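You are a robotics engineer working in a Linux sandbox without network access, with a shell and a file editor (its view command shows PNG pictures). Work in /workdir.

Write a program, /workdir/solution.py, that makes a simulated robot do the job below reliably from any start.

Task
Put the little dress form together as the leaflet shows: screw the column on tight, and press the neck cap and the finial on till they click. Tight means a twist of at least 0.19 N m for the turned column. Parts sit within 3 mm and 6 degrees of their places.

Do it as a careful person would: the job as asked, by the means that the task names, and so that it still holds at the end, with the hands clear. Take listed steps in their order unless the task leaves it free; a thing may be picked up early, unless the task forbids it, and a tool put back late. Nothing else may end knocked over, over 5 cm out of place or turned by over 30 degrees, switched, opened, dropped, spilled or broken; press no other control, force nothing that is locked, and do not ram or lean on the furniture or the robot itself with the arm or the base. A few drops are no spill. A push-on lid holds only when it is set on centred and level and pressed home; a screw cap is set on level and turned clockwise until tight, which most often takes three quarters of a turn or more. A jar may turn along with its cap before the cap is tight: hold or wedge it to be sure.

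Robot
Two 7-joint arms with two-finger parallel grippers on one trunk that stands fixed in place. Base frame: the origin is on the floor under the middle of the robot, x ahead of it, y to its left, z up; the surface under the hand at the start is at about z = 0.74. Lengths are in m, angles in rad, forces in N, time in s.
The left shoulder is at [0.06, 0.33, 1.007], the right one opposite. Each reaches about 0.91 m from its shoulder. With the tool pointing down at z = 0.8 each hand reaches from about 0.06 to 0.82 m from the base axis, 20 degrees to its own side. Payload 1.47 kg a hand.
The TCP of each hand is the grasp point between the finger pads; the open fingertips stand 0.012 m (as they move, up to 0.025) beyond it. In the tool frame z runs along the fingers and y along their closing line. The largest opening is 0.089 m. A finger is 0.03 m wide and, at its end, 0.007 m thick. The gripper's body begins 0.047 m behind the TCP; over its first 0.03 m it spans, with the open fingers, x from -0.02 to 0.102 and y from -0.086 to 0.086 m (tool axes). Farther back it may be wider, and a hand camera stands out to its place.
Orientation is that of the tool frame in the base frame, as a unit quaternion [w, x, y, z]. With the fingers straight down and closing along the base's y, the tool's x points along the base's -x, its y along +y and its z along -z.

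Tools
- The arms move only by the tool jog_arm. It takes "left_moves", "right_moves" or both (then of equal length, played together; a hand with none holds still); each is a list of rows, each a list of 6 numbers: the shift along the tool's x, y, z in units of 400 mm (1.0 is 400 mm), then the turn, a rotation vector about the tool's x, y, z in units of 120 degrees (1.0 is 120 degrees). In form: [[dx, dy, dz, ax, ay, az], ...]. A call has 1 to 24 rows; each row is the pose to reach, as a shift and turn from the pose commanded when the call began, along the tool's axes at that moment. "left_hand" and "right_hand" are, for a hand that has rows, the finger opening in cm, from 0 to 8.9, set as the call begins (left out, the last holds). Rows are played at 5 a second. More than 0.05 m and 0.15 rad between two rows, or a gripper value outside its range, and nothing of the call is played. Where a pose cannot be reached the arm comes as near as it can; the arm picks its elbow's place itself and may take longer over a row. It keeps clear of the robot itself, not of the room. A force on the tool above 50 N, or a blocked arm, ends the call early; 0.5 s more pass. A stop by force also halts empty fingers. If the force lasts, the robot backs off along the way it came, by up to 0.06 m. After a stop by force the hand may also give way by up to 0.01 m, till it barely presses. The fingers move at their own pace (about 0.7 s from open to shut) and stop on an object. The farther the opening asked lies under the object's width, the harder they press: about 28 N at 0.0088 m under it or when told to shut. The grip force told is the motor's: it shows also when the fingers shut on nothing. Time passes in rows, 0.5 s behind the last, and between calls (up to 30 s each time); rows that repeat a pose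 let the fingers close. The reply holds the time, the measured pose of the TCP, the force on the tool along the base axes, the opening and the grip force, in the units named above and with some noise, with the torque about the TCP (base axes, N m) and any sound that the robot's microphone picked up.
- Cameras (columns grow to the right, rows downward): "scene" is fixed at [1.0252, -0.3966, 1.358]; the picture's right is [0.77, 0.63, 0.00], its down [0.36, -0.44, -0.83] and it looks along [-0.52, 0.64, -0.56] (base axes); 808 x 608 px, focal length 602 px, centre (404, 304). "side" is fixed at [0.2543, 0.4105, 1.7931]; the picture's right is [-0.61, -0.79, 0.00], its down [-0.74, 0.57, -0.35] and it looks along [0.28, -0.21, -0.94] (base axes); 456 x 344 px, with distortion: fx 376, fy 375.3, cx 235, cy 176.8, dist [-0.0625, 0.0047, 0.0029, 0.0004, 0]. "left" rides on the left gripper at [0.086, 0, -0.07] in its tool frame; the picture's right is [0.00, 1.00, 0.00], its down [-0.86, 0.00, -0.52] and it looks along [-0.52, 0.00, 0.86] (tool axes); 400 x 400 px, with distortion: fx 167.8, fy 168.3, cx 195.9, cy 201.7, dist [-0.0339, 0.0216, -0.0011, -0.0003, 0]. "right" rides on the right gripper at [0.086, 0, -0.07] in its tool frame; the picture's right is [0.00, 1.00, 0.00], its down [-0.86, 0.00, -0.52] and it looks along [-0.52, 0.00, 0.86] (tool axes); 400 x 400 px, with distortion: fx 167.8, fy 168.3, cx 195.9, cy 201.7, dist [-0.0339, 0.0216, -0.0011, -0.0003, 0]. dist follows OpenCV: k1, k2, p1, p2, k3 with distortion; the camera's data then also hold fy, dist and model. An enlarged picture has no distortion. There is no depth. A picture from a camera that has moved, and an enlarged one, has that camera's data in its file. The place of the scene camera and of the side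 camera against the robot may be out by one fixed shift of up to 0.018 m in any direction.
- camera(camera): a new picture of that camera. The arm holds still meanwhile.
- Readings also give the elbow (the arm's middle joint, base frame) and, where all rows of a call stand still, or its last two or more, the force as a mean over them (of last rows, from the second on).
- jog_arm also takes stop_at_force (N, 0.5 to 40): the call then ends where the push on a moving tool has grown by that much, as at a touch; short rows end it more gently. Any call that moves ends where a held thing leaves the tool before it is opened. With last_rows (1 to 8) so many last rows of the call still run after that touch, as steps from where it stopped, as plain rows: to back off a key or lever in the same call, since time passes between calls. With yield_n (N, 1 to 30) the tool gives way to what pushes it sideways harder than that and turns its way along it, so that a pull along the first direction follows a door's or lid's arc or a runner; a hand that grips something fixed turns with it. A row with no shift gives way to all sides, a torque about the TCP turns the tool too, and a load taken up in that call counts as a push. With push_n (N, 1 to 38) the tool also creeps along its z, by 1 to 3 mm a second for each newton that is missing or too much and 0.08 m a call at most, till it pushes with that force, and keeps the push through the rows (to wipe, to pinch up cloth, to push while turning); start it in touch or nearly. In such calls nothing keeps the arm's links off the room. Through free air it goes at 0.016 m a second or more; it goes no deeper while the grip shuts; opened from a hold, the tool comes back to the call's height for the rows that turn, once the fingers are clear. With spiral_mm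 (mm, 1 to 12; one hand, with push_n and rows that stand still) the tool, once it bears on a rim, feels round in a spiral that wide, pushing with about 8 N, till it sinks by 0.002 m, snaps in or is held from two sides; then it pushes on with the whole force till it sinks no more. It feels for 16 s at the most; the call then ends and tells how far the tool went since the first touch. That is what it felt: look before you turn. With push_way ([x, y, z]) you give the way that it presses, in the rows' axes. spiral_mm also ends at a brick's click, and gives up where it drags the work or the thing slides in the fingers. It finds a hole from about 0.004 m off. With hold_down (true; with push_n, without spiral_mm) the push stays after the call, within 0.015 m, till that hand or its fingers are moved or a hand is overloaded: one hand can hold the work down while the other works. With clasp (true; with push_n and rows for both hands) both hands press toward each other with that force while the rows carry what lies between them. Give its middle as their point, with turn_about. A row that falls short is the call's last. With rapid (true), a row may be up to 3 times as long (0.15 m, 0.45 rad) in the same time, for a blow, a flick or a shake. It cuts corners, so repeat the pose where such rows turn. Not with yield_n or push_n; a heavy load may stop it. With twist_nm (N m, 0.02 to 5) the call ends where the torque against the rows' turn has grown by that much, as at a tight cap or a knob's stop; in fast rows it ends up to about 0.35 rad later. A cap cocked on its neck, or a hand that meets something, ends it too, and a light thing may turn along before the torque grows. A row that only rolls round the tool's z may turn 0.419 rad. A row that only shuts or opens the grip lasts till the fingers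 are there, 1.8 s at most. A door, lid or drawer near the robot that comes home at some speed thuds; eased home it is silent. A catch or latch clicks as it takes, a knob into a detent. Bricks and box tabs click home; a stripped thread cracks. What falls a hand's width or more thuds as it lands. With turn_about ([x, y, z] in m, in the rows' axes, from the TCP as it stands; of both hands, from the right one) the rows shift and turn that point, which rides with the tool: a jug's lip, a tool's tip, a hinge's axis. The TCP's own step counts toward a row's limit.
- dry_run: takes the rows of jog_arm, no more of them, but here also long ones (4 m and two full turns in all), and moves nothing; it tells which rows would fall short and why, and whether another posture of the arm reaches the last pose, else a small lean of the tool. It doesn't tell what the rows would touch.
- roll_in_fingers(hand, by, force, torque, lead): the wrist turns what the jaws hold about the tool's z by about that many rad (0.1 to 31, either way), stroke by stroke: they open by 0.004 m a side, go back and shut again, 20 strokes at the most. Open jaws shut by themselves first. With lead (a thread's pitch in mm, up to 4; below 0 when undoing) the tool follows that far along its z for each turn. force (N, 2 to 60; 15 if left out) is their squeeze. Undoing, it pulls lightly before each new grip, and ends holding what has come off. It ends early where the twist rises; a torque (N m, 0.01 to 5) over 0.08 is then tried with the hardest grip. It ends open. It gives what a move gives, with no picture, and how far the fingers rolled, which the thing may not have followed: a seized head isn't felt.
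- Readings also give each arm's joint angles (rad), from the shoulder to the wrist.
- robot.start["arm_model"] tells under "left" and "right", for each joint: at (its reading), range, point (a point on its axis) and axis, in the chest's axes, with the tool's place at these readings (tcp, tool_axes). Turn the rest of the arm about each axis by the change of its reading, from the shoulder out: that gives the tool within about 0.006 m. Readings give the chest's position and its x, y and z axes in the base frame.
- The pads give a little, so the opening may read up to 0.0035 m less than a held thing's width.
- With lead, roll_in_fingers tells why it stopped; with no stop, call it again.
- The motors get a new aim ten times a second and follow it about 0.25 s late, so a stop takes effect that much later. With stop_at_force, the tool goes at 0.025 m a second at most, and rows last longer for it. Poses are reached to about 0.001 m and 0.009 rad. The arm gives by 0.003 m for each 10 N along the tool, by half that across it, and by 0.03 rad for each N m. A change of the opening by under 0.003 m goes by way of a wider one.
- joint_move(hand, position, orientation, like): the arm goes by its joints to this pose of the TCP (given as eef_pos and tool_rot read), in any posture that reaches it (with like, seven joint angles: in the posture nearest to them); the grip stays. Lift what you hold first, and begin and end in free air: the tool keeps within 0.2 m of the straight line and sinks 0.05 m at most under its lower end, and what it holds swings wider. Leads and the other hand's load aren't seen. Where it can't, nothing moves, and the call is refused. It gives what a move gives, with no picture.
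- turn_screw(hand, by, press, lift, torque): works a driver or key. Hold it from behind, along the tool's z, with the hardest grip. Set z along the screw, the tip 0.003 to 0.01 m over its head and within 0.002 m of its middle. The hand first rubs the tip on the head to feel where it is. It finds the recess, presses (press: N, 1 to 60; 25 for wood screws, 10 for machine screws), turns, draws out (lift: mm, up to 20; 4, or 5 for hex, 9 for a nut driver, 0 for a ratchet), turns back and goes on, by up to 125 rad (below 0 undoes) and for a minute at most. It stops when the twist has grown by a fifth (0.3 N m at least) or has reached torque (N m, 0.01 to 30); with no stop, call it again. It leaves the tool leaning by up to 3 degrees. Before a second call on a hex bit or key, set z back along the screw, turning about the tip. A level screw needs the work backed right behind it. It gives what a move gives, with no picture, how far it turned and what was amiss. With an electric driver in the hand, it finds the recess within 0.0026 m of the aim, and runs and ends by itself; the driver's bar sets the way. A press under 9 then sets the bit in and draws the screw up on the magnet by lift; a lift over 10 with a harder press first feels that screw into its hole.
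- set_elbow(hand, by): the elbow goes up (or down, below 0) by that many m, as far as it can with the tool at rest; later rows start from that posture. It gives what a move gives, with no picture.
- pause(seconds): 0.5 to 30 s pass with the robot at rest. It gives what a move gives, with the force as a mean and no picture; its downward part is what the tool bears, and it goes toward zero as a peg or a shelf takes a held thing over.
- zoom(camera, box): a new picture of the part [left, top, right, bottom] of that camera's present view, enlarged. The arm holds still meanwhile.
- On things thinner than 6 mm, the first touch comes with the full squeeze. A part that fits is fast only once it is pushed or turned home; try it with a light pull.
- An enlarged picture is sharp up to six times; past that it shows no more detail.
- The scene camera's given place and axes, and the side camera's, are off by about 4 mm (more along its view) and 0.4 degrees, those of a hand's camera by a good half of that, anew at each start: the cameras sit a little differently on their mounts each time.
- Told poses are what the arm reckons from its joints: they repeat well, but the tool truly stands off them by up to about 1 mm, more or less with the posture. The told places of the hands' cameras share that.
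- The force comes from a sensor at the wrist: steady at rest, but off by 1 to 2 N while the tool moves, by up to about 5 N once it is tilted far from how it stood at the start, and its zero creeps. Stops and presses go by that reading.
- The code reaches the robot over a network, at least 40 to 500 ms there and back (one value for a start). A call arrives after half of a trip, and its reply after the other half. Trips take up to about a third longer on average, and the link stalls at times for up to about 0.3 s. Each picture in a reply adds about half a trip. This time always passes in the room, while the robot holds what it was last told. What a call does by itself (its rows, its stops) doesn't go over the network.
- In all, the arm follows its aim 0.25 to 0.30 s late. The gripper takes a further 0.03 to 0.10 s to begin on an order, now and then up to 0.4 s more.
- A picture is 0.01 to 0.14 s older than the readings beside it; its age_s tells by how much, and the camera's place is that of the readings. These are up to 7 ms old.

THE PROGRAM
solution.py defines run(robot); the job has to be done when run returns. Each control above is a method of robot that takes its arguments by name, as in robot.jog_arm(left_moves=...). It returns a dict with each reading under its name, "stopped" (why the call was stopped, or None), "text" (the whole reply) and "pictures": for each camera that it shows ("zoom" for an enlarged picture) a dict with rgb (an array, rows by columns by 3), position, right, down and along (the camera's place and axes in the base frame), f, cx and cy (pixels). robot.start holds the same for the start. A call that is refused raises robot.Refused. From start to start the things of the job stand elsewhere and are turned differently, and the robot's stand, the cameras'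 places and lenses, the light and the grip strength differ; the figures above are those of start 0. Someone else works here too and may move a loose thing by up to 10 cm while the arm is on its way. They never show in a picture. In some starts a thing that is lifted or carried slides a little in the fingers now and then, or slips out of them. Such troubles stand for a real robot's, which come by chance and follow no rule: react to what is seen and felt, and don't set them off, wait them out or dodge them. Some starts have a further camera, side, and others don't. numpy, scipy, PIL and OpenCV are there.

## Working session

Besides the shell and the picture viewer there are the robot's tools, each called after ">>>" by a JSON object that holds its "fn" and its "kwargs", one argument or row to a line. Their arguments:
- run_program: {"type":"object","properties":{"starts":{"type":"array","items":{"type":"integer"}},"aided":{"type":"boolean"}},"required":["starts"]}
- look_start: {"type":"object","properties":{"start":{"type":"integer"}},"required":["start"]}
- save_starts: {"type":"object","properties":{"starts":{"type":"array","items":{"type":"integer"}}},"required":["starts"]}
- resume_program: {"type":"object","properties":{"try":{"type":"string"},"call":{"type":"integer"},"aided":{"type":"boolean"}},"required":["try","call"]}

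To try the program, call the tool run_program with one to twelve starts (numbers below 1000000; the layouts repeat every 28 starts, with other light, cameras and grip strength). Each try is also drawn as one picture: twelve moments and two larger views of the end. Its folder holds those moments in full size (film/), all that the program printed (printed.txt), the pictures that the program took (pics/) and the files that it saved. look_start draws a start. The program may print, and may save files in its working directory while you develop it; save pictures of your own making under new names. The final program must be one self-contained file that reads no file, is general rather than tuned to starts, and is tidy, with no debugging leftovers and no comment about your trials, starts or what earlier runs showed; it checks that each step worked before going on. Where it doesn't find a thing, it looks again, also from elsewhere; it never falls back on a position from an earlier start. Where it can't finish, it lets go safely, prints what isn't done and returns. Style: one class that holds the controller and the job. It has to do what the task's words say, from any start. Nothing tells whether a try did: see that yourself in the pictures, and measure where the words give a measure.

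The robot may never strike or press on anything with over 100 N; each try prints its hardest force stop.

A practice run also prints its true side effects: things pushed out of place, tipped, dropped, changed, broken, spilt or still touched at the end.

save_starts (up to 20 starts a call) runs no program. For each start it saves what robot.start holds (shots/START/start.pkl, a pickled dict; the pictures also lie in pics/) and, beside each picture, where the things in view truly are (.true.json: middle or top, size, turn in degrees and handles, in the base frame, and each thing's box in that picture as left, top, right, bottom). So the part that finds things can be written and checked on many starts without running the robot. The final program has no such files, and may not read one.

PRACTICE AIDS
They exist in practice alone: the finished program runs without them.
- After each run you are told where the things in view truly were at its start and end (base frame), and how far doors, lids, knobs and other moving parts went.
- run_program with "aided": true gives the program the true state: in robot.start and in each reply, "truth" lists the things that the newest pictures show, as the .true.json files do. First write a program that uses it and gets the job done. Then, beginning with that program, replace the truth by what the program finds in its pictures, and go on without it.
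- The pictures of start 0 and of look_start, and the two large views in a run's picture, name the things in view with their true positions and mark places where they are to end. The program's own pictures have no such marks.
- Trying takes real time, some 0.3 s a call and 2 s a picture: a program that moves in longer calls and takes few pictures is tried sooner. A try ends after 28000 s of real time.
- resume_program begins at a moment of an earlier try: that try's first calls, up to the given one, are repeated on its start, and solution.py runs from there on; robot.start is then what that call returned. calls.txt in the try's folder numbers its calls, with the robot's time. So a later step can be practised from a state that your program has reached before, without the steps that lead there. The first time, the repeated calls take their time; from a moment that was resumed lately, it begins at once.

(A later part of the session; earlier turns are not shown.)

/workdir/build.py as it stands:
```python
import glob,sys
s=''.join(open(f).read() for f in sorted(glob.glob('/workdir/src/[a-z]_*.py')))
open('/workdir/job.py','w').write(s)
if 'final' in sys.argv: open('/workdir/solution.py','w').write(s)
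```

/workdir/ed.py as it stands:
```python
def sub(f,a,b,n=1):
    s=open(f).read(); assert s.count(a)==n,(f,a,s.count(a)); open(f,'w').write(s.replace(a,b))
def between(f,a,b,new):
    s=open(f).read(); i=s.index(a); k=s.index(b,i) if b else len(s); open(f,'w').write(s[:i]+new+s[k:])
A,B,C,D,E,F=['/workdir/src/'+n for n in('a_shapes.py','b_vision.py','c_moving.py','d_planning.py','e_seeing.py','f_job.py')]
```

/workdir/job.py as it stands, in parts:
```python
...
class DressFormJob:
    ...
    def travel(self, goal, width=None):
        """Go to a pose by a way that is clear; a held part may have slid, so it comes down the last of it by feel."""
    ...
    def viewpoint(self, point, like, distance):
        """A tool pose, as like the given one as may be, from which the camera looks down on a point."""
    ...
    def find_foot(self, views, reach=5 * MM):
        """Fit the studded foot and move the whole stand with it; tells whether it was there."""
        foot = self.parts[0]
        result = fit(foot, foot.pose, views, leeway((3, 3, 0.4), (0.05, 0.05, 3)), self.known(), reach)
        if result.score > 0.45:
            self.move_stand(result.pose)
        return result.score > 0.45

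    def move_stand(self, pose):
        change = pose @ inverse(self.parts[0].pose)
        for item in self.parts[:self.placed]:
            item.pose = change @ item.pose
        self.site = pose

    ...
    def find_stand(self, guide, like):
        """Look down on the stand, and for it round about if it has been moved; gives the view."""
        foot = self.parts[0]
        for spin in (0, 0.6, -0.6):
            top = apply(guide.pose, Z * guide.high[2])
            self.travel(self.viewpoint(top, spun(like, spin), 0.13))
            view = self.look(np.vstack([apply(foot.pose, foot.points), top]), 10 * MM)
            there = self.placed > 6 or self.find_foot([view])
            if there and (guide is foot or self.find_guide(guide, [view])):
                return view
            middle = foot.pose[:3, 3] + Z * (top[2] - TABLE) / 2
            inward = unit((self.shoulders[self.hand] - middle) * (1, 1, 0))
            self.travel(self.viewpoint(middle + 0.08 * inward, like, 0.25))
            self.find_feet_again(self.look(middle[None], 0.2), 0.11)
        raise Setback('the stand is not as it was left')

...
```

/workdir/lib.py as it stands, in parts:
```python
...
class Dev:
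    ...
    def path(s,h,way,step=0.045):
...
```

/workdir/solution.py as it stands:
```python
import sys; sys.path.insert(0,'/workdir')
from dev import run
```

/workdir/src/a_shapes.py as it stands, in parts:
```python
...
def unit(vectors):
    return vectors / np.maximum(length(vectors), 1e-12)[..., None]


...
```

```bash
cd /workdir && cat src/c_moving.py; sed -n 1,120p src/d_planning.py
```

```text
# ---------------------------------------------------------------- the job

Setback = RuntimeError   # raised where a step does not go as it should


class DressFormJob:
    """Works the two arms, keeps track of where things are, and builds the form up part by part."""

    def __init__(self, robot):
        start = robot.start
        self.robot, self.readings, self.heard = robot, dict(start), ''
        self.shoulders = {hand: np.add(start['chest position'], start['arm_model'][hand]['point'][0]) for hand in SIDES}
        self.arms, self.cameras = start['arm_model'], {}
        for hand in SIDES:
            picture = start['pictures'][hand]
            pose = frame(picture['position'], np.c_[picture['right'], picture['down'], picture['along']])
            mount = inverse(self.tool(hand)) @ pose
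            self.cameras[hand] = Record(lens=picture, mount=mount, mat=mat_tint(picture['rgb']))
        self.table = extent_of([make_view(camera.lens, camera.mat) for camera in self.cameras.values()])
        self.parts, self.boards, self.leaflet = make_parts(), make_boards(), make_leaflet()
        self.cross = make_cross(*self.parts[:2])
        self.hand = 'left'    # the hand at work
        self.held = None      # the part in that hand
        self.hold = None      # that part's pose in the tool frame
        self.site = None      # where the studded foot is to stand
        self.placed = 0       # how many parts are together
        self.tight = False    # whether the column has been screwed tight
        self.reserved = []    # room that nothing is to be set down in
        self.cluttered = []   # places where a part could not be set down
        self.missing = []     # parts to be looked for before the work goes on
        self.refusals = []    # grasps that came to nothing
        self.mirages = []     # places where a part was thought to be, and was not

    # ------------------------------------------------------------ readings and moves

    def call(self, name, **arguments):
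        try:
            reply = getattr(self.robot, name)(**arguments)
        except self.robot.Refused as refusal:
            raise Setback(f'{name} was refused: {refusal}') from None
        self.readings.update(reply)
        self.heard += ''.join(line for line in reply['text'].splitlines() if 'heard' in line)
        return reply

    def read(self, name, hand=None):
        return np.array(self.readings[f'{hand or self.hand}_{name}'])

    def tool(self, hand=None):
        axes = Rotation.from_quat(np.roll(self.read('tool_rot', hand), -1)).as_matrix()
        return frame(self.read('eef_pos', hand), axes)

    def opening(self):
        return round(float(self.read('grip_width')), 4)

    def other_hand(self):
        return next(hand for hand in SIDES if hand != self.hand)

    def stance(self, tool=None):
        """Place, lean and yaw of a pose, or of the hand as it is; the yaw is counted as the wrist has to roll."""
        wound = 0 if tool is not None else self.read('joint angles')[[4, 6]].sum() * SIDES[self.hand]
        tool = self.tool() if tool is None else tool
        middle = heading(tool[:3, 3] - self.shoulders[self.hand]) + wound
        return np.r_[tool[:3, 3], swing(-Z, tool[:3, 2])[:2], middle + wrap(yaw_of(tool) - middle)]

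    def send(self, steps, width=None, **options):
        """One call that takes the hand by these shifts and turns; tells why it stopped, if it did."""
        options[self.hand + '_moves'] = (np.array(steps) / np.repeat((0.4, 120 * DEG), 3)).tolist()
        if width is not None:
            options[self.hand + '_hand'] = float(np.clip(width * 100, 0, 8.9))
        stopped = self.call('jog_arm', **options)['stopped']
        self.mind_load()
        return stopped

    def mind_load(self):
        if self.held:
            self.held.pose = self.tool() @ self.hold
            if self.opening() < 0.4 * self.held.width:
                lost, self.held = self.held, None
                self.lose(lost)
                raise Setback(f'the {lost.name} slipped out of the fingers')

    def jog(self, poses, width=None, **options):
        steps = inverse(self.tool()) @ np.array(poses)
        return self.send([np.r_[step[:3, 3], turn_of(step)] for step in steps], width, **options)

    def roll(self, by, step=0.4, **options):
        """Roll the tool about its own z; seen from behind, above zero is clockwise."""
        angles = np.linspace(0, by, int(abs(by) / step) + 2)[1:]
        return self.send([(0, 0, 0, 0, 0, angle) for angle in angles], **options)

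    def play(self, poses, width=None):
        """Go through poses in free air, in one call, and come to rest."""
        stopped = self.jog(poses + poses[-1:] * 2, width)
        miss = inverse(self.tool()) @ poses[-1]
        if stopped or length(miss[:3, 3]) > 10 * MM or length(turn_of(miss)) > 0.06:
            raise Setback(f'the {self.hand} hand did not get there: {stopped or "out of reach"}')

    def plain_way(self, goal):
        """The plain posture for a pose, and the tool's poses as the joints go there from where they are."""
        arm, angles = self.arms[self.hand], self.read('joint angles')
        chest = self.tool() @ inverse(reckon(arm, angles))
        posture = plain_posture(arm, inverse(chest) @ goal, angles)
        return posture, [chest @ reckon(arm, step) for step in np.linspace(angles, posture, 7)]

    def go_by_joints(self, goal, posture):
        with suppress(Setback):
            self.call('joint_move', hand=self.hand, position=goal[:3, 3].tolist(), like=posture.tolist(),
                      orientation=np.roll(Rotation.from_matrix(goal[:3, :3]).as_quat(), 1).tolist())
        self.mind_load()

    def mind_posture(self):
        """Put the arm right if its elbow has swung aside or its wrist is bent back, and there is room for that."""
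        angles = self.read('joint angles')
        if abs(angles[2]) > (0.6 if rolled_over(angles) else 0.25) or bent_back(angles):
            posture, way = self.plain_way(self.tool())
            if self.room(self.hand, way, self.opening(), self.obstacles(), self.hold if self.held else None) > 15 * MM:
                self.go_by_joints(self.tool(), posture)

    def sweep(self, poses, width=None):
        """Go a long way, in stretches so short that the elbow cannot stray into a wall nor the wrist bend far back."""
        while poses:
            self.mind_posture()
            stretch = min(1.5 * (self.from_sides(self.read('elbow')) - ELBOW), 0.35)
            wrists = wrist_of(np.array([self.tool(), *poses]), self.shoulders[self.hand])
            angles = self.read('joint angles')
            most = 2 if rolled_over(angles) or angles[5] < 0 else 20
            count = np.clip(np.searchsorted(length(np.diff(wrists, axis=0)).cumsum(), stretch), 2, most)
            self.play(poses[:count], width)
            poses, width = poses[count:], None

    def line(self, goal, step):
        start, end = self.stance(), self.stance(goal)
        end[5] = start[5] + wrap(end[5] - start[5])
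        return between(start, end, step)

    def move(self, goal, step=0.025):
        """A short, straight move."""
        poses = self.line(goal, step)
        for first in range(0, len(poses), 20):
            self.play(poses[first:first + 20])

    def move_exactly(self, goal):
        for _ in range(3):
            self.move(goal)
            miss = inverse(self.tool()) @ goal
            if length(miss[:3, 3]) < 0.4 * MM and length(turn_of(miss)) < 0.005:
                break

    def feel(self, goal, force, step=2.5 * MM):
        """Creep straight toward a pose; tells whether something stopped the hand on the way."""
        poses = self.line(goal, step)
        return any(self.jog(poses[first:first + 24], stop_at_force=force) for first in range(0, len(poses), 24))

    def set_fingers(self, width):
        self.send([np.zeros(6)], width)

    def travel(self, goal, width=None):
        """Go to a pose by a way that is clear; a held part may have slid, so it comes down the last of it by feel."""
        widest = max(width or 0, self.opening())
        legs = self.route(goal, widest, self.obstacles())
        if legs is None:
            legs = self.route(goal, widest, cloud_of(self.known()))
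        if legs is None:
            raise Setback(f'the {self.hand} hand has no clear way')
        for leg in legs:
            gently = self.held and leg is legs[-1] and self.tool()[2, 3] > goal[2, 3] + 8 * MM
            self.sweep(leg[:-1] if gently else leg, width)
            width = None
            if gently and self.feel(goal, 6, step=5 * MM):
                self.move(shifted(self.tool(), Z * 8 * MM))
        if width:
            self.set_fingers(width)

    def rest_of(self, hand):
        return aimed((0.32, 0.32 * SIDES[hand], 1.24), 0)

    def resting(self, hand):
        return length((self.tool(hand) - self.rest_of(hand))[:3, 3]) < 0.02

    def park(self):
        self.travel(self.rest_of(self.hand))

    def use(self, hand):
        """Set this hand to work, with the other one out of the way."""
        if hand != self.hand:
            self.park()
            self.hand = hand

    @contextmanager
    def other_hand_at_work(self):
        """The hand at work stays as it is, with what it holds, while the other one does something."""
        held, self.held, self.hand = self.held, None, self.other_hand()
        try:
            yield
        finally:
            self.held, self.hand = held, self.other_hand()

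    def other_arm(self):
        """The other arm as things to keep clear of."""
        hand = self.other_hand()
        tool, width = self.tool(hand), max(round(float(self.read('grip_width', hand)), 2), 0.01)
        return make_arm(tool, width, wrist_of(tool, self.shoulders[hand]), self.read('elbow', hand))

    # ------------------------------------------------------------ room, routes and grasps

    def from_sides(self, points):
        """How far points keep from the table's ends, where a wall may stand."""
        return np.minimum(points[..., 1] - self.table[0, 1], self.table[1, 1] - points[..., 1])

    def brink(self, place):
        """How likely the held part is to go over the table's front edge, were it to fall from a place."""
        return ramp(place[0] - self.table[0, 0], 0.1, 0.02) if self.held else 0

    def headroom(self, hand, tools, corners):
        """For each pose, the room that the arm and the tool's corners have from the walls and over the table.

        The mat and the boards are known more exactly than other things, so room over them counts threefold.
        """
        tools, shoulder = np.array(tools), self.shoulders[hand]
        points, wrist = corners @ tools[:, :3, :3].transpose(0, 2, 1) + tools[:, None, :3, 3], wrist_of(tools, shoulder)
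        return np.min([3 * (points[..., 2] - self.floor(points, 4 * MM)).min(1), wrist[:, 2] - TABLE - 0.08,
                       self.from_sides(points).min(1), self.from_sides(wrist) - 0.07,
                       self.from_sides(elbow_of(wrist, shoulder)) - ELBOW], axis=0)

    def room(self, hand, tools, width, points, hold=None):
        """The least room that an arm, and the held part at this hold, has from the points in any of these poses."""
        model, shoulder = make_hand(round(width, 3)), self.shoulders[hand]
        load = [] if hold is None else [apply(hold, self.held.points)]
        least = self.headroom(hand, tools, np.vstack([model.points, *load])).min()
        if least > 0:
            wrists = wrist_of(np.array(tools), shoulder)
            tall = points[points[:, 2] > wrists[:, 2].min() - 0.1]
            forearms = zip(wrists, elbow_of(wrists, shoulder))
            least = min(least, distance_to(model, tools, points),
                        *(off_line(tall, *ends).min(initial=1) - 0.07 for ends in forearms))
        return min(least, distance_to(self.held, np.array(tools) @ hold, points)) if load and least > 0 else least

    def drawn_in(self, stance):
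        """A stance, drawn toward the shoulder as far as it takes to be in reach."""
        shoulder, stance = self.shoulders[self.hand], stance.copy()
        for _ in range(40):
            if length(wrist_of(aimed(stance[:3], stance[5], stance[3:5]), shoulder) - shoulder) < REACH + 4 * MM:
                break
            stance[:2] -= 5 * MM * unit(stance[:2] - shoulder[:2])
        return stance

    def route(self, goal, width, points):
        """Legs that lead up, across and down to a pose, by the least way round that keeps off the points; or None."""
        start, end, hold = self.stance(), self.stance(goal), self.hold if self.held else None
        at_ends = min(self.room(self.hand, [tool], width, points, hold) for tool in (self.tool(), goal))
        aside, level, best = np.r_[unit(np.cross(end[:3] - start[:3], Z)), 0, 0, 0], max(start[2], end[2]), None
        if rolled_over(self.read('joint angles')) and length(end[3:5] - start[3:5]) > 0.4:
            level = max(level, TABLE + 0.2)
        rises = np.r_[0:max(1.14 - level, 0.05):0.02, -0.04:-abs(start[2] - end[2]):-0.04]

        def effort(way):
            up, out = way
            return abs(up) + abs(out) + 0.2 * bool(out) * self.brink((start + end)[:3] / 2 + aside[:3] * out)

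        for rise, detour in sorted(product(rises, (0, 0.08, -0.08, 0.16, -0.16)), key=effort):
            tops = [np.r_[stance[:2], level + rise, stance[3:]] for stance in (start, end)]
            tops[1:1] = [(tops[0] + tops[1]) / 2 + aside * detour] if detour else []
            corners = [start, *map(self.drawn_in, tops), end]
            legs = [between(a, b, 0.02) for a, b in zip(corners, corners[1:])]
            spare = self.room(self.hand, legs[0][-1:] + sum(legs[1:-1], []), width, points, hold) - 20 * MM
            if best is None or spare > best[0]:
                up_and_down = self.room(self.hand, legs[0] + legs[-1], width, points, hold)
                spare = min(spare, up_and_down - min(at_ends - MM, 5 * MM))
                best = max(best or (-1,), (spare, corners), key=lambda way: way[0])
            if best[0] >= 0:
                break
        legs = [between(a, b, 0.04) for a, b in zip(best[1], best[1][1:]) if length(b - a) > MM]
        return legs if best[0] > -14 * MM else None

    def viewpoint(self, point, like, distance):
        """A tool pose, as like the given one as may be, from which the camera looks down on a point."""
        stance, mount, shoulder = self.stance(like), self.cameras[self.hand].mount, self.shoulders[self.hand]
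        out, options = unit((point - shoulder) * (1, 1, 0)), []
        for spin, share, back, side, far in product((0, 0.7, -0.7, 1.5, -1.5), (1, 0.5, 0), (0, 0.3, 0.6, -0.3),
                                                    (0, 0.3, -0.3), (1, 1.3, 1.7, 2.3)):
            axes = aimed(point, stance[5] + spin, stance[3:5] * share)[:3, :3]
            ray = unit(back * out + side * np.cross(Z, out) - Z)
            tool = frame(point - ray * distance * far - axes @ mount[:3, 3], axes)
            x, y, z = ray @ axes
            if -0.12 < -x / z < 0.65 and abs(y / z) < 0.5 and np.isfinite(strain(tool, shoulder)):
                cost = 0.5 * abs(spin) + 0.3 * (1 - share) + 1.5 * np.hypot(back, side) + far
                options.append((cost + 2.5 * self.brink(tool[:3, 3]), tool))
        points, hold = self.obstacles(), self.hold if self.held else None
        marks, best = point + 6 * MM * np.array([X, -X, Y, -Y]) + Z * 2 * MM, (np.inf, None)
        for cost, tool in sorted(options, key=lambda option: option[0]):
            if cost >= best[0]:
                break
            load = [posed(self.held, tool @ hold)] if self.held else []
            cost += hidden((tool @ mount)[:3, 3], marks, self.known() + load).sum()
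            if cost < best[0] and self.room(self.hand, [tool], self.opening(), points, hold) > 18 * MM:
                best = cost, tool
        if best[1] is None:
            raise Setback(f'the {self.hand} hand has nowhere to look from')
        return best[1]

    def placing_strain(self, hand, holds, aim, leave=0):
        """What it costs an arm to bring a part in these holds to each of an aim's poses, were nothing in the way."""
        tools = aim.poses @ inverse(holds)[..., None, :, :]
        low, high = (strain(frame(Z * up) @ tools, self.shoulders[hand], leave) for up in (0, aim.rise))
        return aim.costs + np.maximum(low, high)

    def placing(self, hand, item, hold, aim, leave=0):
        """The cheapest of an aim's poses for a part in this hold: cost and pose."""
        tools, costs, best = aim.poses @ inverse(hold), self.placing_strain(hand, hold, aim, leave), (np.inf, None)
        for k in np.argsort(costs):
            if costs[k] + 0.1 >= best[0]:
                break
            ways = [([shifted(tools[k], Z * up) for up in (0, aim.rise / 2, aim.rise)], item.width + 4 * MM),
                    ([backed(tools[k], by) for by in (0, STANDOFF / 2, STANDOFF)], item.width + SLACK)]
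            room = AMPLE
            for way, width in ways:
                if costs[k] + crowding(room, leave) < best[0]:
                    room = min(room, self.room(hand, way, width, aim.around),
                               3 * distance_to(make_hand(width), way, aim.stand))
            best = min(best, (costs[k] + crowding(room, leave), aim.poses[k]), key=lambda option: option[0])
        return best
```

```bash
cd /workdir && sed -n 138,272p src/b_vision.py; cat dev.py | head -120
```

```text
def edges_of(item, view, others):
    """Points on the outline and rims of a thing that a view should show."""
    corners = [apply(item.pose, p.points) for p in item.pieces]
    pixels = [project(view, c) for c in corners]
    spacing = max(0.6 * MM, item.radius / 40)
    stuffs = [p.stuff for p in item.pieces]
    low = np.maximum(np.vstack(pixels).min(0) - 4, 0)
    size = (np.minimum(np.vstack(pixels).max(0) + 4, view.size) - low).astype(int)
    if size.min() < 4:
        return None
    masks = {stuff: silhouette([p for p, s in zip(pixels, stuffs) if s == stuff], low, size) for stuff in set(stuffs)}
    found = []
    for points, flat, stuff in zip(corners, pixels, stuffs):
        loop = points[cv2.convexHull(flat.astype(np.float32), returnPoints=False)[:, 0]]
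        sides = np.roll(loop, -1, 0) - loop
        spans = length(np.cross(sides, unit(loop - view.eye)))
        ends = np.cumsum(spans)
        at = np.arange(spacing / 2, ends[-1], spacing)
        side = np.searchsorted(ends, at)
        spots = loop[side] + sides[side] * (1 - (ends[side] - at) / spans[side])[:, None]
        out = unit(np.cross(sides[side], spots - view.eye))
        beside = spots + out * (1.8 * length(spots - view.eye) / view.f)[:, None]
        free = sample(masks[stuff], (project(view, beside) - low)[None])[0] == 0
        found.append((spots[free], out[free], stuff, 2 * MM))
    for edge in item.rims:
        every = max(1, round(spacing / length(edge.points[1] - edge.points[0])))
        spots = apply(item.pose, edge.points[::every])
        out = unit(np.cross(edge.along[::every] @ item.pose[:3, :3].T, spots - view.eye))
        found.append((spots, out, edge.kind, edge.sunk))
    spots, out = (np.vstack([f[k] for f in found]) for k in (0, 1))
    stuff, sunk = (np.concatenate([np.full(len(f[0]), f[k]) for f in found]) for k in (2, 3))
    keep = np.flatnonzero(in_picture(view, project(view, spots)))
    probes = spots - unit(spots - view.eye) * sunk[:, None] + out * (0.3 * MM * np.isin(stuff, stuffs))[:, None]
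    own = keep[stuff[keep] != item.stuff]
    keep = np.setdiff1d(keep, own[hidden(view.eye, probes[own], [item])])
    whole = len(keep)
    screens = [other for other in (*others, *view.hand) if other.name != item.name]
    keep = keep[~hidden(view.eye, probes[keep] + out[keep] * 0.5 * MM, screens)]
    if len(keep) < 8:
        return None
    return Record(spots=spots[keep], out=out[keep], stuff=stuff[keep], spacing=spacing, share=len(keep) / whole)


def find_edges(view, edges, reach):
    """Across each expected edge: where the picture has edges, and how well they suit."""
    pixel = np.median(length(edges.spots - view.eye)) / view.f
    count = int(reach / pixel) + 5
    offsets = np.arange(-count, count + 1) * pixel
    centre = project(view, edges.spots)
    across = project(view, edges.spots + edges.out * pixel) - centre
    lines = centre[:, None] + across[:, None] * np.arange(-count, count + 1)[:, None]
    aside = unit(across[:, None, ::-1] * [1, -1]) * 1.5
    profile = sum(sample(view.tones, lines + k * aside) for k in (-1, 0, 1)) / 3
    slope = length(np.gradient(profile, axis=1))
    bands = edges.stuff == 'band'
    red = profile[bands, :, 1] - 0.7 * profile[bands, :, 2]
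    half = int(0.7 * MM / pixel) + 2
    slope[bands] = 0.5 * np.maximum(red - (np.roll(red, half, 1) + np.roll(red, -half, 1)) / 2, 0)
    before, after = np.roll(slope, 1, 1), np.roll(slope, -1, 1)
    place = offsets + pixel * np.clip((after - before) / (4 * slope - 2 * before - 2 * after + 1e-9), -0.5, 0.5)
    worth = (slope > before) & (slope >= after) & in_picture(view, lines)
    worth = worth * slope ** 2 / (slope ** 2 + 0.03 ** 2)
    worth[:, :4] = worth[:, -4:] = 0
    for stuff in set(edges.stuff):
        rows = edges.stuff == stuff
        if stuff in view.like:
            like = cv2.blur(sample(view.like[stuff], lines[rows]), (3, 1))
            inside, beyond = np.roll(like, 3, 1), np.roll(like, -3, 1)
            worth[rows] *= 0.1 + inside * (0.9 - 0.6 * beyond)
    return place, worth, pixel


def leeway(shift, twist, axes=np.eye(3)):
    """How firmly a pose is known, from its spreads along and about the given axes."""
    both = np.kron(np.eye(2), axes[:3, :3])
    spreads = np.r_[np.broadcast_to(shift, 3) * MM, np.broadcast_to(twist, 3) * DEG]
    return both @ np.diag(spreads ** -2.0) @ both.T


def fit(item, pose, views, firmness, others=(), reach=4 * MM, slack=0.25 * MM, pivot=None):
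    """Move a model from a first guess till its edges lie on those in the views."""
    pivot = item.centre if pivot is None else pivot
    moved = np.zeros(6)
    for span in (reach, max(reach / 2.5, 2 * slack), 2 * slack):
        centre, rows = apply(pose, pivot), []
        for view in views:
            edges = edges_of(posed(item, pose), view, others)
            if edges:
                place, worth, pixel = find_edges(view, edges, 1.5 * span)
                lever = np.c_[edges.out, np.cross(edges.spots - centre, edges.out)]
                rows.append((lever, place, worth, np.hypot(slack, 0.6 * pixel), edges))
        if not rows:
            return Record(pose=pose, score=0.0, merit=0.0, seen=0.0)
        step = np.zeros(6)
        for width in span * np.array([0.7, 0.6, 0.5, 0.4, 0.3]):
            matrix, pull, support = firmness.copy(), -firmness @ moved, []
            for lever, place, worth, noise, edges in rows:
                weights = worth * np.exp(-0.5 * ((place - (lever @ step)[:, None]) / max(width, 1.5 * noise)) ** 2)
                best = np.arange(len(place)), weights.argmax(1)
                support.append(weights[best])
                weighed = lever.T * weights[best] * min(1, edges.spacing / (8 * MM)) / noise ** 2
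                matrix, pull = matrix + weighed @ lever, pull + weighed @ place[best]
            step = np.linalg.solve(matrix, pull)
        pose, moved = shifted(turned(pose, step[3:], centre), step[:3]), moved + step
        support, outline = np.concatenate(support), np.concatenate([row[4].stuff == item.stuff for row in rows])
        result = Record(pose=pose, score=support.mean(), merit=support.sum() / (0.4 + 0.6 * outline).sum(),
                        seen=max(row[4].share for row in rows))
    return result


def match(item, poses, view, others, radius):
    """Slide each pose, on its level, to where its silhouette best covers the thing's material."""
    centre = apply(poses[0], item.centre)
    pixel = length(centre - view.eye) / view.f
    scale = min(1.0, pixel / max(0.7 * MM, item.radius / 40))
    half = (1.25 * (radius + item.radius) + 6 * MM) / pixel
    corner, size = project(view, centre) - half, np.full(2, int(2 * half * scale))
    window = np.c_[np.eye(2), -corner] * scale
    clear = cv2.warpAffine(1 - covered(view, [*others, *view.hand]), window, tuple(size)).astype(np.float32)
    like = cv2.warpAffine(likeness(view, item.stuff), window, tuple(size)) * clear
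    reach, found = max(1, int(radius / pixel * scale)), []
    for pose in poses:
        mask = silhouette([project(view, apply(pose, p.points)) for p in item.pieces], corner, size, scale)
        mask = mask[reach:-reach, reach:-reach].astype(np.float32)
        border = cv2.dilate(mask, np.ones((9, 9))) - mask
        x, y = cv2.minMaxLoc(cv2.matchTemplate(like - 0.4 * clear, mask - 0.2 * border, cv2.TM_CCORR))[3]
        under = np.s_[y:y + len(mask), x:x + len(mask)]
        whole = (mask * (0.2 + 0.8 * clear[under]) + border * like[under]).sum() + 1
        middle = apply(pose, item.centre)
        there = on_level(view, project(view, middle) + (np.array([x, y]) - reach) / scale, middle[2])
        found.append(Record(pose=shifted(pose, there - middle), overlap=(mask * like[under]).sum() / whole))
    return sorted(found, key=lambda f: -f.overlap)

import sys,time,pickle,traceback,json
sys.path.insert(0,'/workdir')
from job import *
import job as J
def short(n): return n.split()[0][:3]+n.split()[1][:3] if ' ' in n else n
def mm(v): return '['+' '.join('%.1f'%x for x in np.asarray(v)*1000)+']'
class Dev(DressFormJob):
    def __init__(s,robot):
        s.n=0; s.j3=0; s.wall=1; s.T={}; s.fresh=set(); s.logf=open('log.txt','w',buffering=1); s.t0=time.process_time(); s.np=0; s.notes=[]
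        super().__init__(robot)
        pickle.dump(robot.start,open('start.pkl','wb'))
    def log(s,*a): print('%d t%.0f'%(s.n,s.readings['t']),*a,file=s.logf)
    def call(s,name,**k):
        s.n+=1; e0=s.read('elbow'); q0=s.read('joint angles'); t0=s.readings['t']; r=super().call(name,**k)
        if r.get('truth') is not None and r.get('pictures'):
            s.fresh={t['name'] for t in r['truth']}
            for t in r['truth']: s.T[t['name']]=t
        extra=[l for l in r['text'].split('\n') if l and not l.startswith(('left_','right_','t:','chest','zoom','picture'))]
        extra=[l for l in extra if 'joints allow' not in l and 'by as much as was asked' not in l]
        if name not in('zoom','set_elbow') and extra and 'stops so far' not in extra[0] and (r['stopped'] or any(w in r['text'] for w in('heard','reach','leant','short'))): s.log('  !',name,s.hand,{a:b for a,b in k.items() if 'moves' not in a},' '.join(extra)[:170],'F',s.read('wrist_force'))
        if name=='joint_move': s.log('  joints',s.hand,q0.round(2),s.read('joint angles').round(2),'like',np.round(k['like'],2)[:3],'elbow',e0.round(2),s.read('elbow').round(2),'miss',mm(s.read('eef_pos')-k['position']),'dt%.1f'%(s.readings['t']-t0))
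        q=s.read('joint angles')
        if rolled_over(q)!=rolled_over(q0) or (q[5]<0)!=(q0[5]<0): s.log('  wrist',name,s.hand,q0[4:].round(2),q[4:].round(2),'z%.2f'%s.tool()[2,3])
        s.j3=max(s.j3,abs(s.read('joint angles')[2])) if s.n>4 else 0
        if s.n>2: s.wall=min(s.wall,s.table[1,1]-s.read('elbow','left')[1])
        return r
    def mind_posture(s):
        q=s.read('joint angles'); n=s.n; super().mind_posture()
        if bent_back(q) and bent_back(s.read('joint angles')):
            p,way=s.plain_way(s.tool()); s.log('  bent',q.round(2),'want',p.round(2),'room%.0f'%(1000*s.room(s.hand,way,s.opening(),s.obstacles(),s.hold if s.held else None)),'swing%.2f'%max(length((w-way[0])[:3,3]) for w in way),'called',s.n-n)
    def state(s):
        return dict(poses={i.name:None if i.pose is None else i.pose.copy() for i in (*s.parts,*s.boards,s.leaflet)},hand=s.hand,held=s.held and s.held.name,hold=s.hold,site=s.site,placed=s.placed,table=s.table,
            readings={k:v for k,v in s.readings.items() if k not in('pictures','truth','arm_model')},cams={h:(c.mount,c.mat) for h,c in s.cameras.items()},tight=s.tight,truth={k:v for k,v in s.T.items()},fresh=s.fresh)
    def view_of(s,p):
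        who=[f.name for f in traceback.extract_stack() if f.filename.endswith('job.py') and f.name not in('look','view_of')][-1:]; who=who[0] if who else 'x'
        d=s.state(); d['pic']=dict(p,rgb=cv2.imencode('.png',p['rgb'])[1]); pickle.dump(d,open('s%03d_%s.pkl'%(s.n,who),'wb')); s.np+=1
        return super().view_of(p)
    def err(s,it,pose=None):
        pose=it.pose if pose is None else pose
        if pose is None: return 'NONE'
        if it.name not in s.T: return 'at'+mm(apply(pose,it.centre))+' t%.1f'%np.degrees(lean_of(pose))
        t=s.T[it.name]; e=apply(pose,it.centre)-t['centre']; y=''
        if getattr(it,'ways',1) is not None: y=' y%.1f'%np.degrees(wrap(2*(heading(pose[:3,0])-np.radians(t['yaw'])))/2)
        return ('' if it.name in s.fresh else '~')+'e'+mm(e)+' t%.1f/%s'%(np.degrees(lean_of(pose)),t.get('tilt'))+y
    def survey(s):
        super().survey(); s.log('table',s.table.round(3).ravel(),'cam',[mm(c.mount[:3,3]) for c in s.cameras.values()])
        for i in (*s.parts,*s.boards,s.leaflet): s.log('  ',short(i.name),s.err(i))
    def choose_site(s):
        w=super().choose_site(); s.log('site',s.site[:2,3].round(3),round(np.degrees(heading(s.site[:3,0]))),[i.name for i in w]); return w
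    def plan(s,item,to_seat):
        t=time.process_time(); g=super().plan(item,to_seat)
        if g: s.log('plan',short(item.name),g.hand,g.aim.kind,'c%.1f'%g.cost,'tilt%.0f'%np.degrees(np.arccos(min(1,-g.tool[2,2]))),'roll%.0f'%np.degrees(wrap(yaw_of(g.tool)-heading(g.tool[:3,3]-s.shoulders[g.hand]))),'tip',mm(apply(inverse(g.hold),Z*finger_reach(item.width))),'cpu%.0f'%(time.process_time()-t))
        else: s.log('plan',short(item.name),'NONE')
        return g
    def recognise(s,item,view):
        r=super().recognise(item,view); s.log('  recognise',short(item.name),s.err(item),['%.2f/%.0f'%(x.overlap,np.degrees(lean_of(x.pose))) for x in r]); return r
    def confirm(s,item,g,v):
        r=super().confirm(item,g,v); s.log('  confirm',r,s.err(item),'sc%.2f'%s.score(item,v[-1])); return r
    def score(s,item,v): return fit(item,item.pose,[v],leeway(0.05,0.05),s.known(item),0.5*MM).score
    def measure_hold(s,v):
        b=s.hold
        try: super().measure_hold(v)
        finally:
            d=inverse(b)@s.hold; s.log('  hold w%.1f f%.0f'%(s.opening()*1000,s.read('finger_force')),'d',mm(apply(s.hold,s.held.centre)-apply(b,s.held.centre)),'r%.1f'%np.degrees(length(turn_of(d))),s.err(s.held),'sc%.2f'%s.score(s.held,v))
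    def find_foot(s,v,*a):
        b=s.parts[0].pose; r=super().find_foot(v,*a); s.log('  foot',r,'d',mm((s.parts[0].pose-b)[:3,3]),s.err(s.parts[0]),'sc%.2f'%s.score(s.parts[0],v[-1])); return r
    def find_guide(s,g,v):
        b=g.pose; r=super().find_guide(g,v); s.log('  guide',short(g.name),r,'d',mm((g.pose-b)[:3,3]),s.err(g),'sc%.2f'%s.score(g,v[-1])); return r
    def lower(s,goal):
        s.goal=goal
        try: super().lower(goal)
        finally: s.goal=None
    goal=None
    def steadying_grasp(s,*a,**k):
        t=time.process_time(); g=super().steadying_grasp(*a,**k)
        s.log('  holder',*((g.item.name,g.hand,'c%.1f'%g.cost,'tilt%.0f'%np.degrees(np.arccos(min(1,-g.tool[2,2]))),'camz%.2f'%g.tool[2,0],'tip',mm(apply(inverse(g.hold),Z*finger_reach(0.018)))) if g else ['NONE']),'cpu%.0f'%(time.process_time()-t)); return g
    def free_sector(s):
        r=super().free_sector(); s.log('  sector',np.round(r,1)); return r
    def press(s):
        s.goal=s.seat_of(s.held,0)
        try: return super().press()
        finally: s.goal=None
    def feel(s,g,f,*a,**k):
        r=super().feel(g,f,*a,**k)
        if s.goal is not None and s.held: s.log('  feel',f,r,'above%.1f'%(s.above(s.goal)*1000),'off',mm((s.held.pose-s.goal)[:2,3]),'F',s.read('wrist_force'))
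        return r
    def roll(s,by,step=0.4,**k):
        r=super().roll(by,step,**k); s.log('  roll %.2f'%by,k,'z%.1f'%(s.tool()[2,3]*1000),'xy',mm(s.tool()[:2,3]),'T',s.read('wrist_torque')[2],'F',s.read('wrist_force'),'w%.1f'%(s.opening()*1000),'oF',s.read('wrist_force',s.other_hand())); return r
    def check_seated(s,item):
        try: super().check_seated(item)
        finally: s.log('  seated',short(item.name),s.err(item),'z',s.T.get(item.name,{}).get('foot_top_z'))
    def search(s,item):
        s.log('search',item.name)
        try: super().search(item)
        finally: s.log('  found',s.err(item))
    def recover(s):
        e=sys.exc_info()[1]; s.log('SETBACK',e,[f.name for f in traceback.extract_tb(e.__traceback__) if f.filename.endswith('job.py')][-4:]); s.notes.append(str(e)); super().recover()
def run(robot,cls=Dev):
    d=cls(robot); J.print=d.log
    try: d.assemble()
    except BaseException as e:
        d.log(traceback.format_exc()); print('CRASH',repr(e)[:150])
    d.log('END placed',d.placed,'cpu%.0f'%(time.process_time()-d.t0),'pics',d.np,'wall%.2f'%d.wall,'j3 %.2f'%d.j3)
    print('placed',d.placed,'setbacks',d.notes)
DressFormJob.err=Dev.err
def restore(f):
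    d=pickle.load(open(f,'rb')); j=DressFormJob(Record(start=pickle.load(open(f.rsplit('/',1)[0]+'/start.pkl','rb'))))
    j.readings.update(d['readings']); j.hand,j.hold,j.site,j.placed,j.table=d['hand'],d['hold'],d['site'],d['placed'],d['table']
    for i in (*j.parts,*j.boards,j.leaflet):
        i.pose=d['poses'][i.name]
        if i.name==d['held']: j.held=i
    for h,(e,m) in d['cams'].items(): j.cameras[h].mount,j.cameras[h].mat=e,m
    j.T=d['truth']; j.fresh=d['fresh']; v=j.view_of(dict(d['pic'],rgb=cv2.imdecode(d['pic']['rgb'],1))); return j,v
def resumed(robot,f,cls=Dev):
    d=pickle.load(open(f,'rb')); now=robot.start; robot.start=pickle.load(open(f.rsplit('/',1)[0]+'/start.pkl','rb')); j=cls(robot); J.print=j.log
    j.readings.update(d['readings']); j.readings.update(now); j.hand,j.hold,j.site,j.placed,j.table=d['hand'],d['hold'],d['site'],d['placed'],d['table']
    for i in (*j.parts,*j.boards,j.leaflet):
        i.pose=d['poses'][i.name]
        if i.name==d['held']: j.held=i
    for h,(e,m) in d['cams'].items(): j.cameras[h].mount,j.cameras[h].mat=e,m
```

```bash
cd /workdir && cat > tmp/e50.py <<'EOF'
import sys; sys.path.insert(0,'/workdir')
from ed import *
sub(E,"""        if result.score > 0.45:
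            self.move_stand(result.pose)
        return result.score > 0.45
""","""        if result.merit > 0.45:
            self.move_stand(result.pose)
        return result.merit > 0.45
""")
sub(F,"""            inward = unit((self.shoulders[self.hand] - middle) * (1, 1, 0))
            self.travel(self.viewpoint(middle + 0.08 * inward, like, 0.25))
""","""            self.travel(self.viewpoint(middle + like[:3, 0] * (0.07, 0.07, 0), like, 0.25))
""")
EOF
python tmp/e50.py && python build.py final && wc solution.py && cp -r src tmp/src_v8 && grep -h "  foot " runs/02[5-9]_start*/log.txt | awk '{print $4, $NF}' | sort | uniq -c | sort -k2,2 -k3,3 | awk '{printf "%s:%s:%s ", $2,$3,$1}'
```

```text
  2208  14212 115368 solution.py
False:sc0.18:1 False:sc0.35:1 False:sc0.49:1 False:sc0.50:1 True:sc0.20:1 True:sc0.46:2 True:sc0.47:1 True:sc0.49:2 True:sc0.50:2 True:sc0.51:1 True:sc0.52:1 True:sc0.53:2 True:sc0.54:4 True:sc0.55:1 True:sc0.56:2 True:sc0.58:1 True:sc0.59:4 True:sc0.60:2 True:sc0.61:1 True:sc0.62:2 True:sc0.64:1 True:sc0.65:1 True:sc0.66:4 True:sc0.69:2 True:sc0.70:1 True:sc0.71:2 True:sc0.72:1 True:sc0.73:2 True:sc0.74:1 True:sc0.77:1 True:sc0.78:1 True:sc0.79:1 True:sc0.81:1 True:sc0.82:1 True:sc0.83:1 True:sc0.84:3 True:sc0.85:9 True:sc0.86:3 True:sc0.87:8 True:sc0.88:9 True:sc0.89:7 True:sc0.90:2 True:sc0.91:14 True:sc0.92:17 True:sc0.93:14 True:sc0.94:9 True:sc0.95:2 
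```

>>> {"fn": "run_program", "kwargs": {
  "starts": [20,21,22,23,24,25,26,27]
}}

```text
start 20: the program ran to its end; ended at 735 s after 447 calls; force stops 0; side effects: none; picture: runs/030_start20/film.png
truly, at the start (base frame, m): studded foot middle [0.479, -0.215, 0.761], turned -86.0 degrees; cross foot middle [0.594, -0.053, 0.751], turned -79.0 degrees; brass rosette middle [0.689, 0.306, 0.744], turned -163.0 degrees; steel pole middle [0.672, 0.231, 0.794], turned -90.0 degrees; brass sleeve middle [0.528, 0.259, 0.759], turned 95.0 degrees; linen torso middle [0.595, -0.224, 0.823], turned -15.0 degrees; turned column middle [0.654, 0.116, 0.774], turned -107.0 degrees; neck cap middle [0.749, -0.268, 0.75], turned -131.0 degrees; brass finial middle [0.682, -0.289, 0.763], turned 173.0 degrees; stand parts board middle [0.61, 0.165, 0.755], turned -90.0 degrees; torso board middle [0.628, -0.292, 0.75], turned -92.0 degrees
truly, at the end (base frame, m): studded foot middle [0.577, -0.051, 0.761], turned 0.0 degrees; cross foot middle [0.576, -0.051, 0.751], turned -90.0 degrees; brass rosette middle [0.577, -0.05, 0.767], turned 143.0 degrees; steel pole middle [0.577, -0.05, 0.846], turned -104.0 degrees; brass sleeve middle [0.577, -0.05, 0.835], turned 71.0 degrees; linen torso middle [0.577, -0.05, 0.921], turned 1.0 degrees; turned column middle [0.577, -0.051, 0.798], turned -136.0 degrees; neck cap middle [0.577, -0.05, 0.996], turned -102.0 degrees; brass finial middle [0.577, -0.05, 1.014], turned -165.0 degrees
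The dress form is together.

start 21: the program ran to its end; ended at 768 s after 428 calls; force stops 0; side effects: none; picture: runs/030_start21/film.png
truly, at the start (base frame, m): studded foot middle [0.738, -0.117, 0.761], turned -147.0 degrees; cross foot middle [0.518, -0.14, 0.751], turned -136.0 degrees; brass rosette middle [0.476, -0.028, 0.744], turned 37.0 degrees; steel pole middle [0.633, 0.215, 0.794], turned -90.0 degrees; brass sleeve middle [0.699, -0.031, 0.751], turned -113.0 degrees; linen torso middle [0.541, -0.491, 0.815], turned -14.0 degrees; turned column middle [0.672, 0.015, 0.766], turned -9.0 degrees; neck cap middle [0.586, -0.409, 0.758], turned -130.0 degrees; brass finial middle [0.649, -0.243, 0.755], turned -83.0 degrees; stand parts board middle [0.571, 0.149, 0.755], turned -90.0 degrees; torso board middle [0.617, -0.369, 0.75], turned -90.0 degrees
truly, at the end (base frame, m): studded foot middle [0.571, -0.036, 0.761], turned -135.0 degrees; cross foot middle [0.571, -0.036, 0.751], turned 136.0 degrees; brass rosette middle [0.57, -0.036, 0.767], turned 21.0 degrees; steel pole middle [0.57, -0.036, 0.846], turned -108.0 degrees; brass sleeve middle [0.57, -0.036, 0.835], turned -127.0 degrees; linen torso middle [0.57, -0.036, 0.921], turned 44.0 degrees; turned column middle [0.571, -0.036, 0.798], turned 0.0 degrees; neck cap middle [0.57, -0.036, 0.996], turned -175.0 degrees; brass finial middle [0.57, -0.036, 1.014], turned -70.0 degrees
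The dress form is together.

start 22: the program ran to its end; ended at 840 s after 456 calls; force stops 0; side effects: none; picture: runs/030_start22/film.png
truly, at the start (base frame, m): studded foot middle [0.717, -0.158, 0.761], turned 149.0 degrees; cross foot middle [0.405, 0.026, 0.751], turned 89.0 degrees; brass rosette middle [0.579, 0.19, 0.752], turned -55.0 degrees; steel pole middle [0.656, 0.229, 0.794], turned -93.0 degrees; brass sleeve middle [0.538, 0.345, 0.751], turned -97.0 degrees; linen torso middle [0.446, -0.465, 0.815], turned -59.0 degrees; turned column middle [0.588, -0.115, 0.766], turned -65.0 degrees; neck cap middle [0.529, -0.1, 0.75], turned -60.0 degrees; brass finial middle [0.456, -0.35, 0.755], turned 28.0 degrees; stand parts board middle [0.591, 0.166, 0.755], turned -93.0 degrees; torso board middle [0.557, -0.298, 0.75], turned -88.0 degrees
truly, at the end (base frame, m): studded foot middle [0.585, -0.012, 0.761], turned -138.0 degrees; cross foot middle [0.585, -0.012, 0.751], turned -45.0 degrees; brass rosette middle [0.585, -0.012, 0.767], turned -69.0 degrees; steel pole middle [0.585, -0.012, 0.846], turned -114.0 degrees; brass sleeve middle [0.585, -0.012, 0.835], turned -135.0 degrees; linen torso middle [0.586, -0.011, 0.921], turned 42.0 degrees; turned column middle [0.585, -0.012, 0.798], turned -86.0 degrees; neck cap middle [0.585, -0.011, 0.996], turned -136.0 degrees; brass finial middle [0.585, -0.011, 1.014], turned 64.0 degrees
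Setback: the brass rosette slipped out of the fingers.
The dress form is together.

start 23: the program ran to its end; ended at 788 s after 439 calls; force stops 0; side effects: none; picture: runs/030_start23/film.png
truly, at the start (base frame, m): studded foot middle [0.73, -0.059, 0.761], turned 96.0 degrees; cross foot middle [0.708, 0.375, 0.751], turned -34.0 degrees; brass rosette middle [0.57, 0.085, 0.744], turned 2.0 degrees; steel pole middle [0.722, 0.281, 0.794], turned -90.0 degrees; brass sleeve middle [0.622, -0.03, 0.751], turned 47.0 degrees; linen torso middle [0.549, -0.008, 0.815], turned -99.0 degrees; turned column middle [0.676, 0.001, 0.766], turned 146.0 degrees; neck cap middle [0.739, -0.298, 0.75], turned -62.0 degrees; brass finial middle [0.645, -0.166, 0.763], turned 86.0 degrees; stand parts board middle [0.66, 0.215, 0.755], turned -90.0 degrees; torso board middle [0.659, -0.254, 0.75], turned -100.0 degrees
truly, at the end (base frame, m): studded foot middle [0.561, -0.021, 0.761], turned 43.0 degrees; cross foot middle [0.561, -0.021, 0.751], turned -45.0 degrees; brass rosette middle [0.561, -0.021, 0.767], turned 38.0 degrees; steel pole middle [0.561, -0.021, 0.846], turned -122.0 degrees; brass sleeve middle [0.561, -0.021, 0.835], turned -14.0 degrees; linen torso middle [0.561, -0.021, 0.921], turned -138.0 degrees; turned column middle [0.561, -0.021, 0.798], turned 118.0 degrees; neck cap middle [0.561, -0.022, 0.996], turned -21.0 degrees; brass finial middle [0.561, -0.022, 1.014], turned 86.0 degrees
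The dress form is together.

start 24: the program ran to its end; ended at 900 s after 500 calls; force stops 0; side effects: none; picture: runs/030_start24/film.png
truly, at the start (base frame, m): studded foot middle [0.566, 0.05, 0.761], turned 0.0 degrees; cross foot middle [0.479, 0.256, 0.758], turned 160.0 degrees; brass rosette middle [0.7, 0.193, 0.744], turned -73.0 degrees; steel pole middle [0.612, 0.258, 0.794], turned -107.0 degrees; brass sleeve middle [0.677, 0.046, 0.751], turned 157.0 degrees; linen torso middle [0.565, -0.395, 0.815], turned -118.0 degrees; turned column middle [0.519, 0.129, 0.774], turned -47.0 degrees; neck cap middle [0.453, -0.137, 0.75], turned -149.0 degrees; brass finial middle [0.598, -0.143, 0.755], turned 91.0 degrees; stand parts board middle [0.534, 0.213, 0.755], turned -107.0 degrees; torso board middle [0.57, -0.255, 0.75], turned -90.0 degrees
truly, at the end (base frame, m): studded foot middle [0.522, -0.004, 0.761], turned 14.0 degrees; cross foot middle [0.522, -0.004, 0.751], turned 105.0 degrees; brass rosette middle [0.522, -0.005, 0.767], turned -62.0 degrees; steel pole middle [0.522, -0.004, 0.846], turned -130.0 degrees; brass sleeve middle [0.522, -0.005, 0.835], turned 148.0 degrees; linen torso middle [0.523, -0.004, 0.921], turned 14.0 degrees; turned column middle [0.522, -0.004, 0.798], turned -77.0 degrees; neck cap middle [0.523, -0.004, 0.996], turned -145.0 degrees; brass finial middle [0.519, -0.006, 1.015], turned 105.0 degrees
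Setback: the fingers did not close on the brass finial as they should.
Setback: the brass finial is not where it was seen.
Setback: the brass finial did not click.
Setback: the right hand did not get there: out of reach.
The dress form is together.

start 25: the program ran to its end; ended at 748 s after 418 calls; force stops 0; side effects: none; picture: runs/030_start25/film.png
truly, at the start (base frame, m): studded foot middle [0.576, 0.005, 0.761], turned 86.0 degrees; cross foot middle [0.709, 0.011, 0.751], turned 5.0 degrees; brass rosette middle [0.464, 0.226, 0.744], turned 101.0 degrees; steel pole middle [0.672, 0.281, 0.794], turned -90.0 degrees; brass sleeve middle [0.469, 0.02, 0.751], turned -28.0 degrees; linen torso middle [0.514, -0.156, 0.818], turned -69.0 degrees; turned column middle [0.685, 0.378, 0.766], turned -143.0 degrees; neck cap middle [0.702, -0.125, 0.75], turned -146.0 degrees; brass finial middle [0.483, -0.305, 0.755], turned 142.0 degrees; torso board middle [0.625, -0.26, 0.75], turned -87.0 degrees; stand parts board middle [0.61, 0.215, 0.755], turned -90.0 degrees
truly, at the end (base frame, m): studded foot middle [0.561, 0.014, 0.761], turned -139.0 degrees; cross foot middle [0.561, 0.014, 0.751], turned -46.0 degrees; brass rosette middle [0.562, 0.014, 0.767], turned 71.0 degrees; steel pole middle [0.562, 0.014, 0.846], turned -121.0 degrees; brass sleeve middle [0.561, 0.014, 0.835], turned -17.0 degrees; linen torso middle [0.562, 0.014, 0.921], turned -139.0 degrees; turned column middle [0.561, 0.014, 0.798], turned 162.0 degrees; neck cap middle [0.562, 0.014, 0.996], turned -130.0 degrees; brass finial middle [0.562, 0.014, 1.014], turned 172.0 degrees
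The dress form is together.

start 26: the program ran to its end; ended at 808 s after 432 calls; force stops 0; side effects: none; picture: runs/030_start26/film.png
truly, at the start (base frame, m): studded foot middle [0.481, -0.124, 0.761], turned -64.0 degrees; cross foot middle [0.7, 0.424, 0.751], turned -162.0 degrees; brass rosette middle [0.57, 0.209, 0.752], turned 87.0 degrees; steel pole middle [0.691, 0.328, 0.794], turned -88.0 degrees; brass sleeve middle [0.477, 0.265, 0.751], turned -107.0 degrees; linen torso middle [0.8, -0.15, 0.815], turned -116.0 degrees; turned column middle [0.644, -0.05, 0.766], turned -35.0 degrees; neck cap middle [0.704, 0.083, 0.75], turned -29.0 degrees; brass finial middle [0.717, -0.024, 0.755], turned -82.0 degrees; torso board middle [0.62, -0.205, 0.75], turned -90.0 degrees; stand parts board middle [0.632, 0.26, 0.755], turned -88.0 degrees
truly, at the end (base frame, m): studded foot middle [0.536, -0.093, 0.761], turned -1.0 degrees; cross foot middle [0.536, -0.093, 0.751], turned 90.0 degrees; brass rosette middle [0.536, -0.094, 0.767], turned 46.0 degrees; steel pole middle [0.537, -0.094, 0.846], turned -141.0 degrees; brass sleeve middle [0.536, -0.094, 0.835], turned -144.0 degrees; linen torso middle [0.537, -0.093, 0.921], turned 178.0 degrees; turned column middle [0.536, -0.093, 0.798], turned -56.0 degrees; neck cap middle [0.537, -0.094, 0.996], turned -47.0 degrees; brass finial middle [0.537, -0.094, 1.014], turned -105.0 degrees
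The dress form is together.

start 27: the program ran to its end; ended at 674 s after 410 calls; force stops 0; side effects: none; picture: runs/030_start27/film.png
truly, at the start (base frame, m): studded foot middle [0.593, 0.085, 0.761], turned -13.0 degrees; cross foot middle [0.694, 0.023, 0.751], turned -179.0 degrees; brass rosette middle [0.522, 0.15, 0.744], turned 45.0 degrees; steel pole middle [0.613, 0.364, 0.794], turned -92.0 degrees; brass sleeve middle [0.391, 0.074, 0.751], turned -172.0 degrees; linen torso middle [0.508, -0.065, 0.815], turned 19.0 degrees; turned column middle [0.697, 0.308, 0.766], turned -38.0 degrees; neck cap middle [0.503, -0.232, 0.758], turned 39.0 degrees; brass finial middle [0.641, -0.085, 0.755], turned 4.0 degrees; torso board middle [0.572, -0.228, 0.75], turned -83.0 degrees; stand parts board middle [0.549, 0.3, 0.755], turned -92.0 degrees
truly, at the end (base frame, m): studded foot middle [0.519, 0.076, 0.761], turned 42.0 degrees; cross foot middle [0.519, 0.076, 0.751], turned 134.0 degrees; brass rosette middle [0.519, 0.075, 0.767], turned 61.0 degrees; steel pole middle [0.519, 0.076, 0.846], turned -131.0 degrees; brass sleeve middle [0.519, 0.076, 0.835], turned -163.0 degrees; linen torso middle [0.52, 0.076, 0.921], turned 42.0 degrees; turned column middle [0.519, 0.076, 0.798], turned -90.0 degrees; neck cap middle [0.52, 0.077, 0.996], turned 79.0 degrees; brass finial middle [0.52, 0.077, 1.014], turned 27.0 degrees
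The dress form is together.
```

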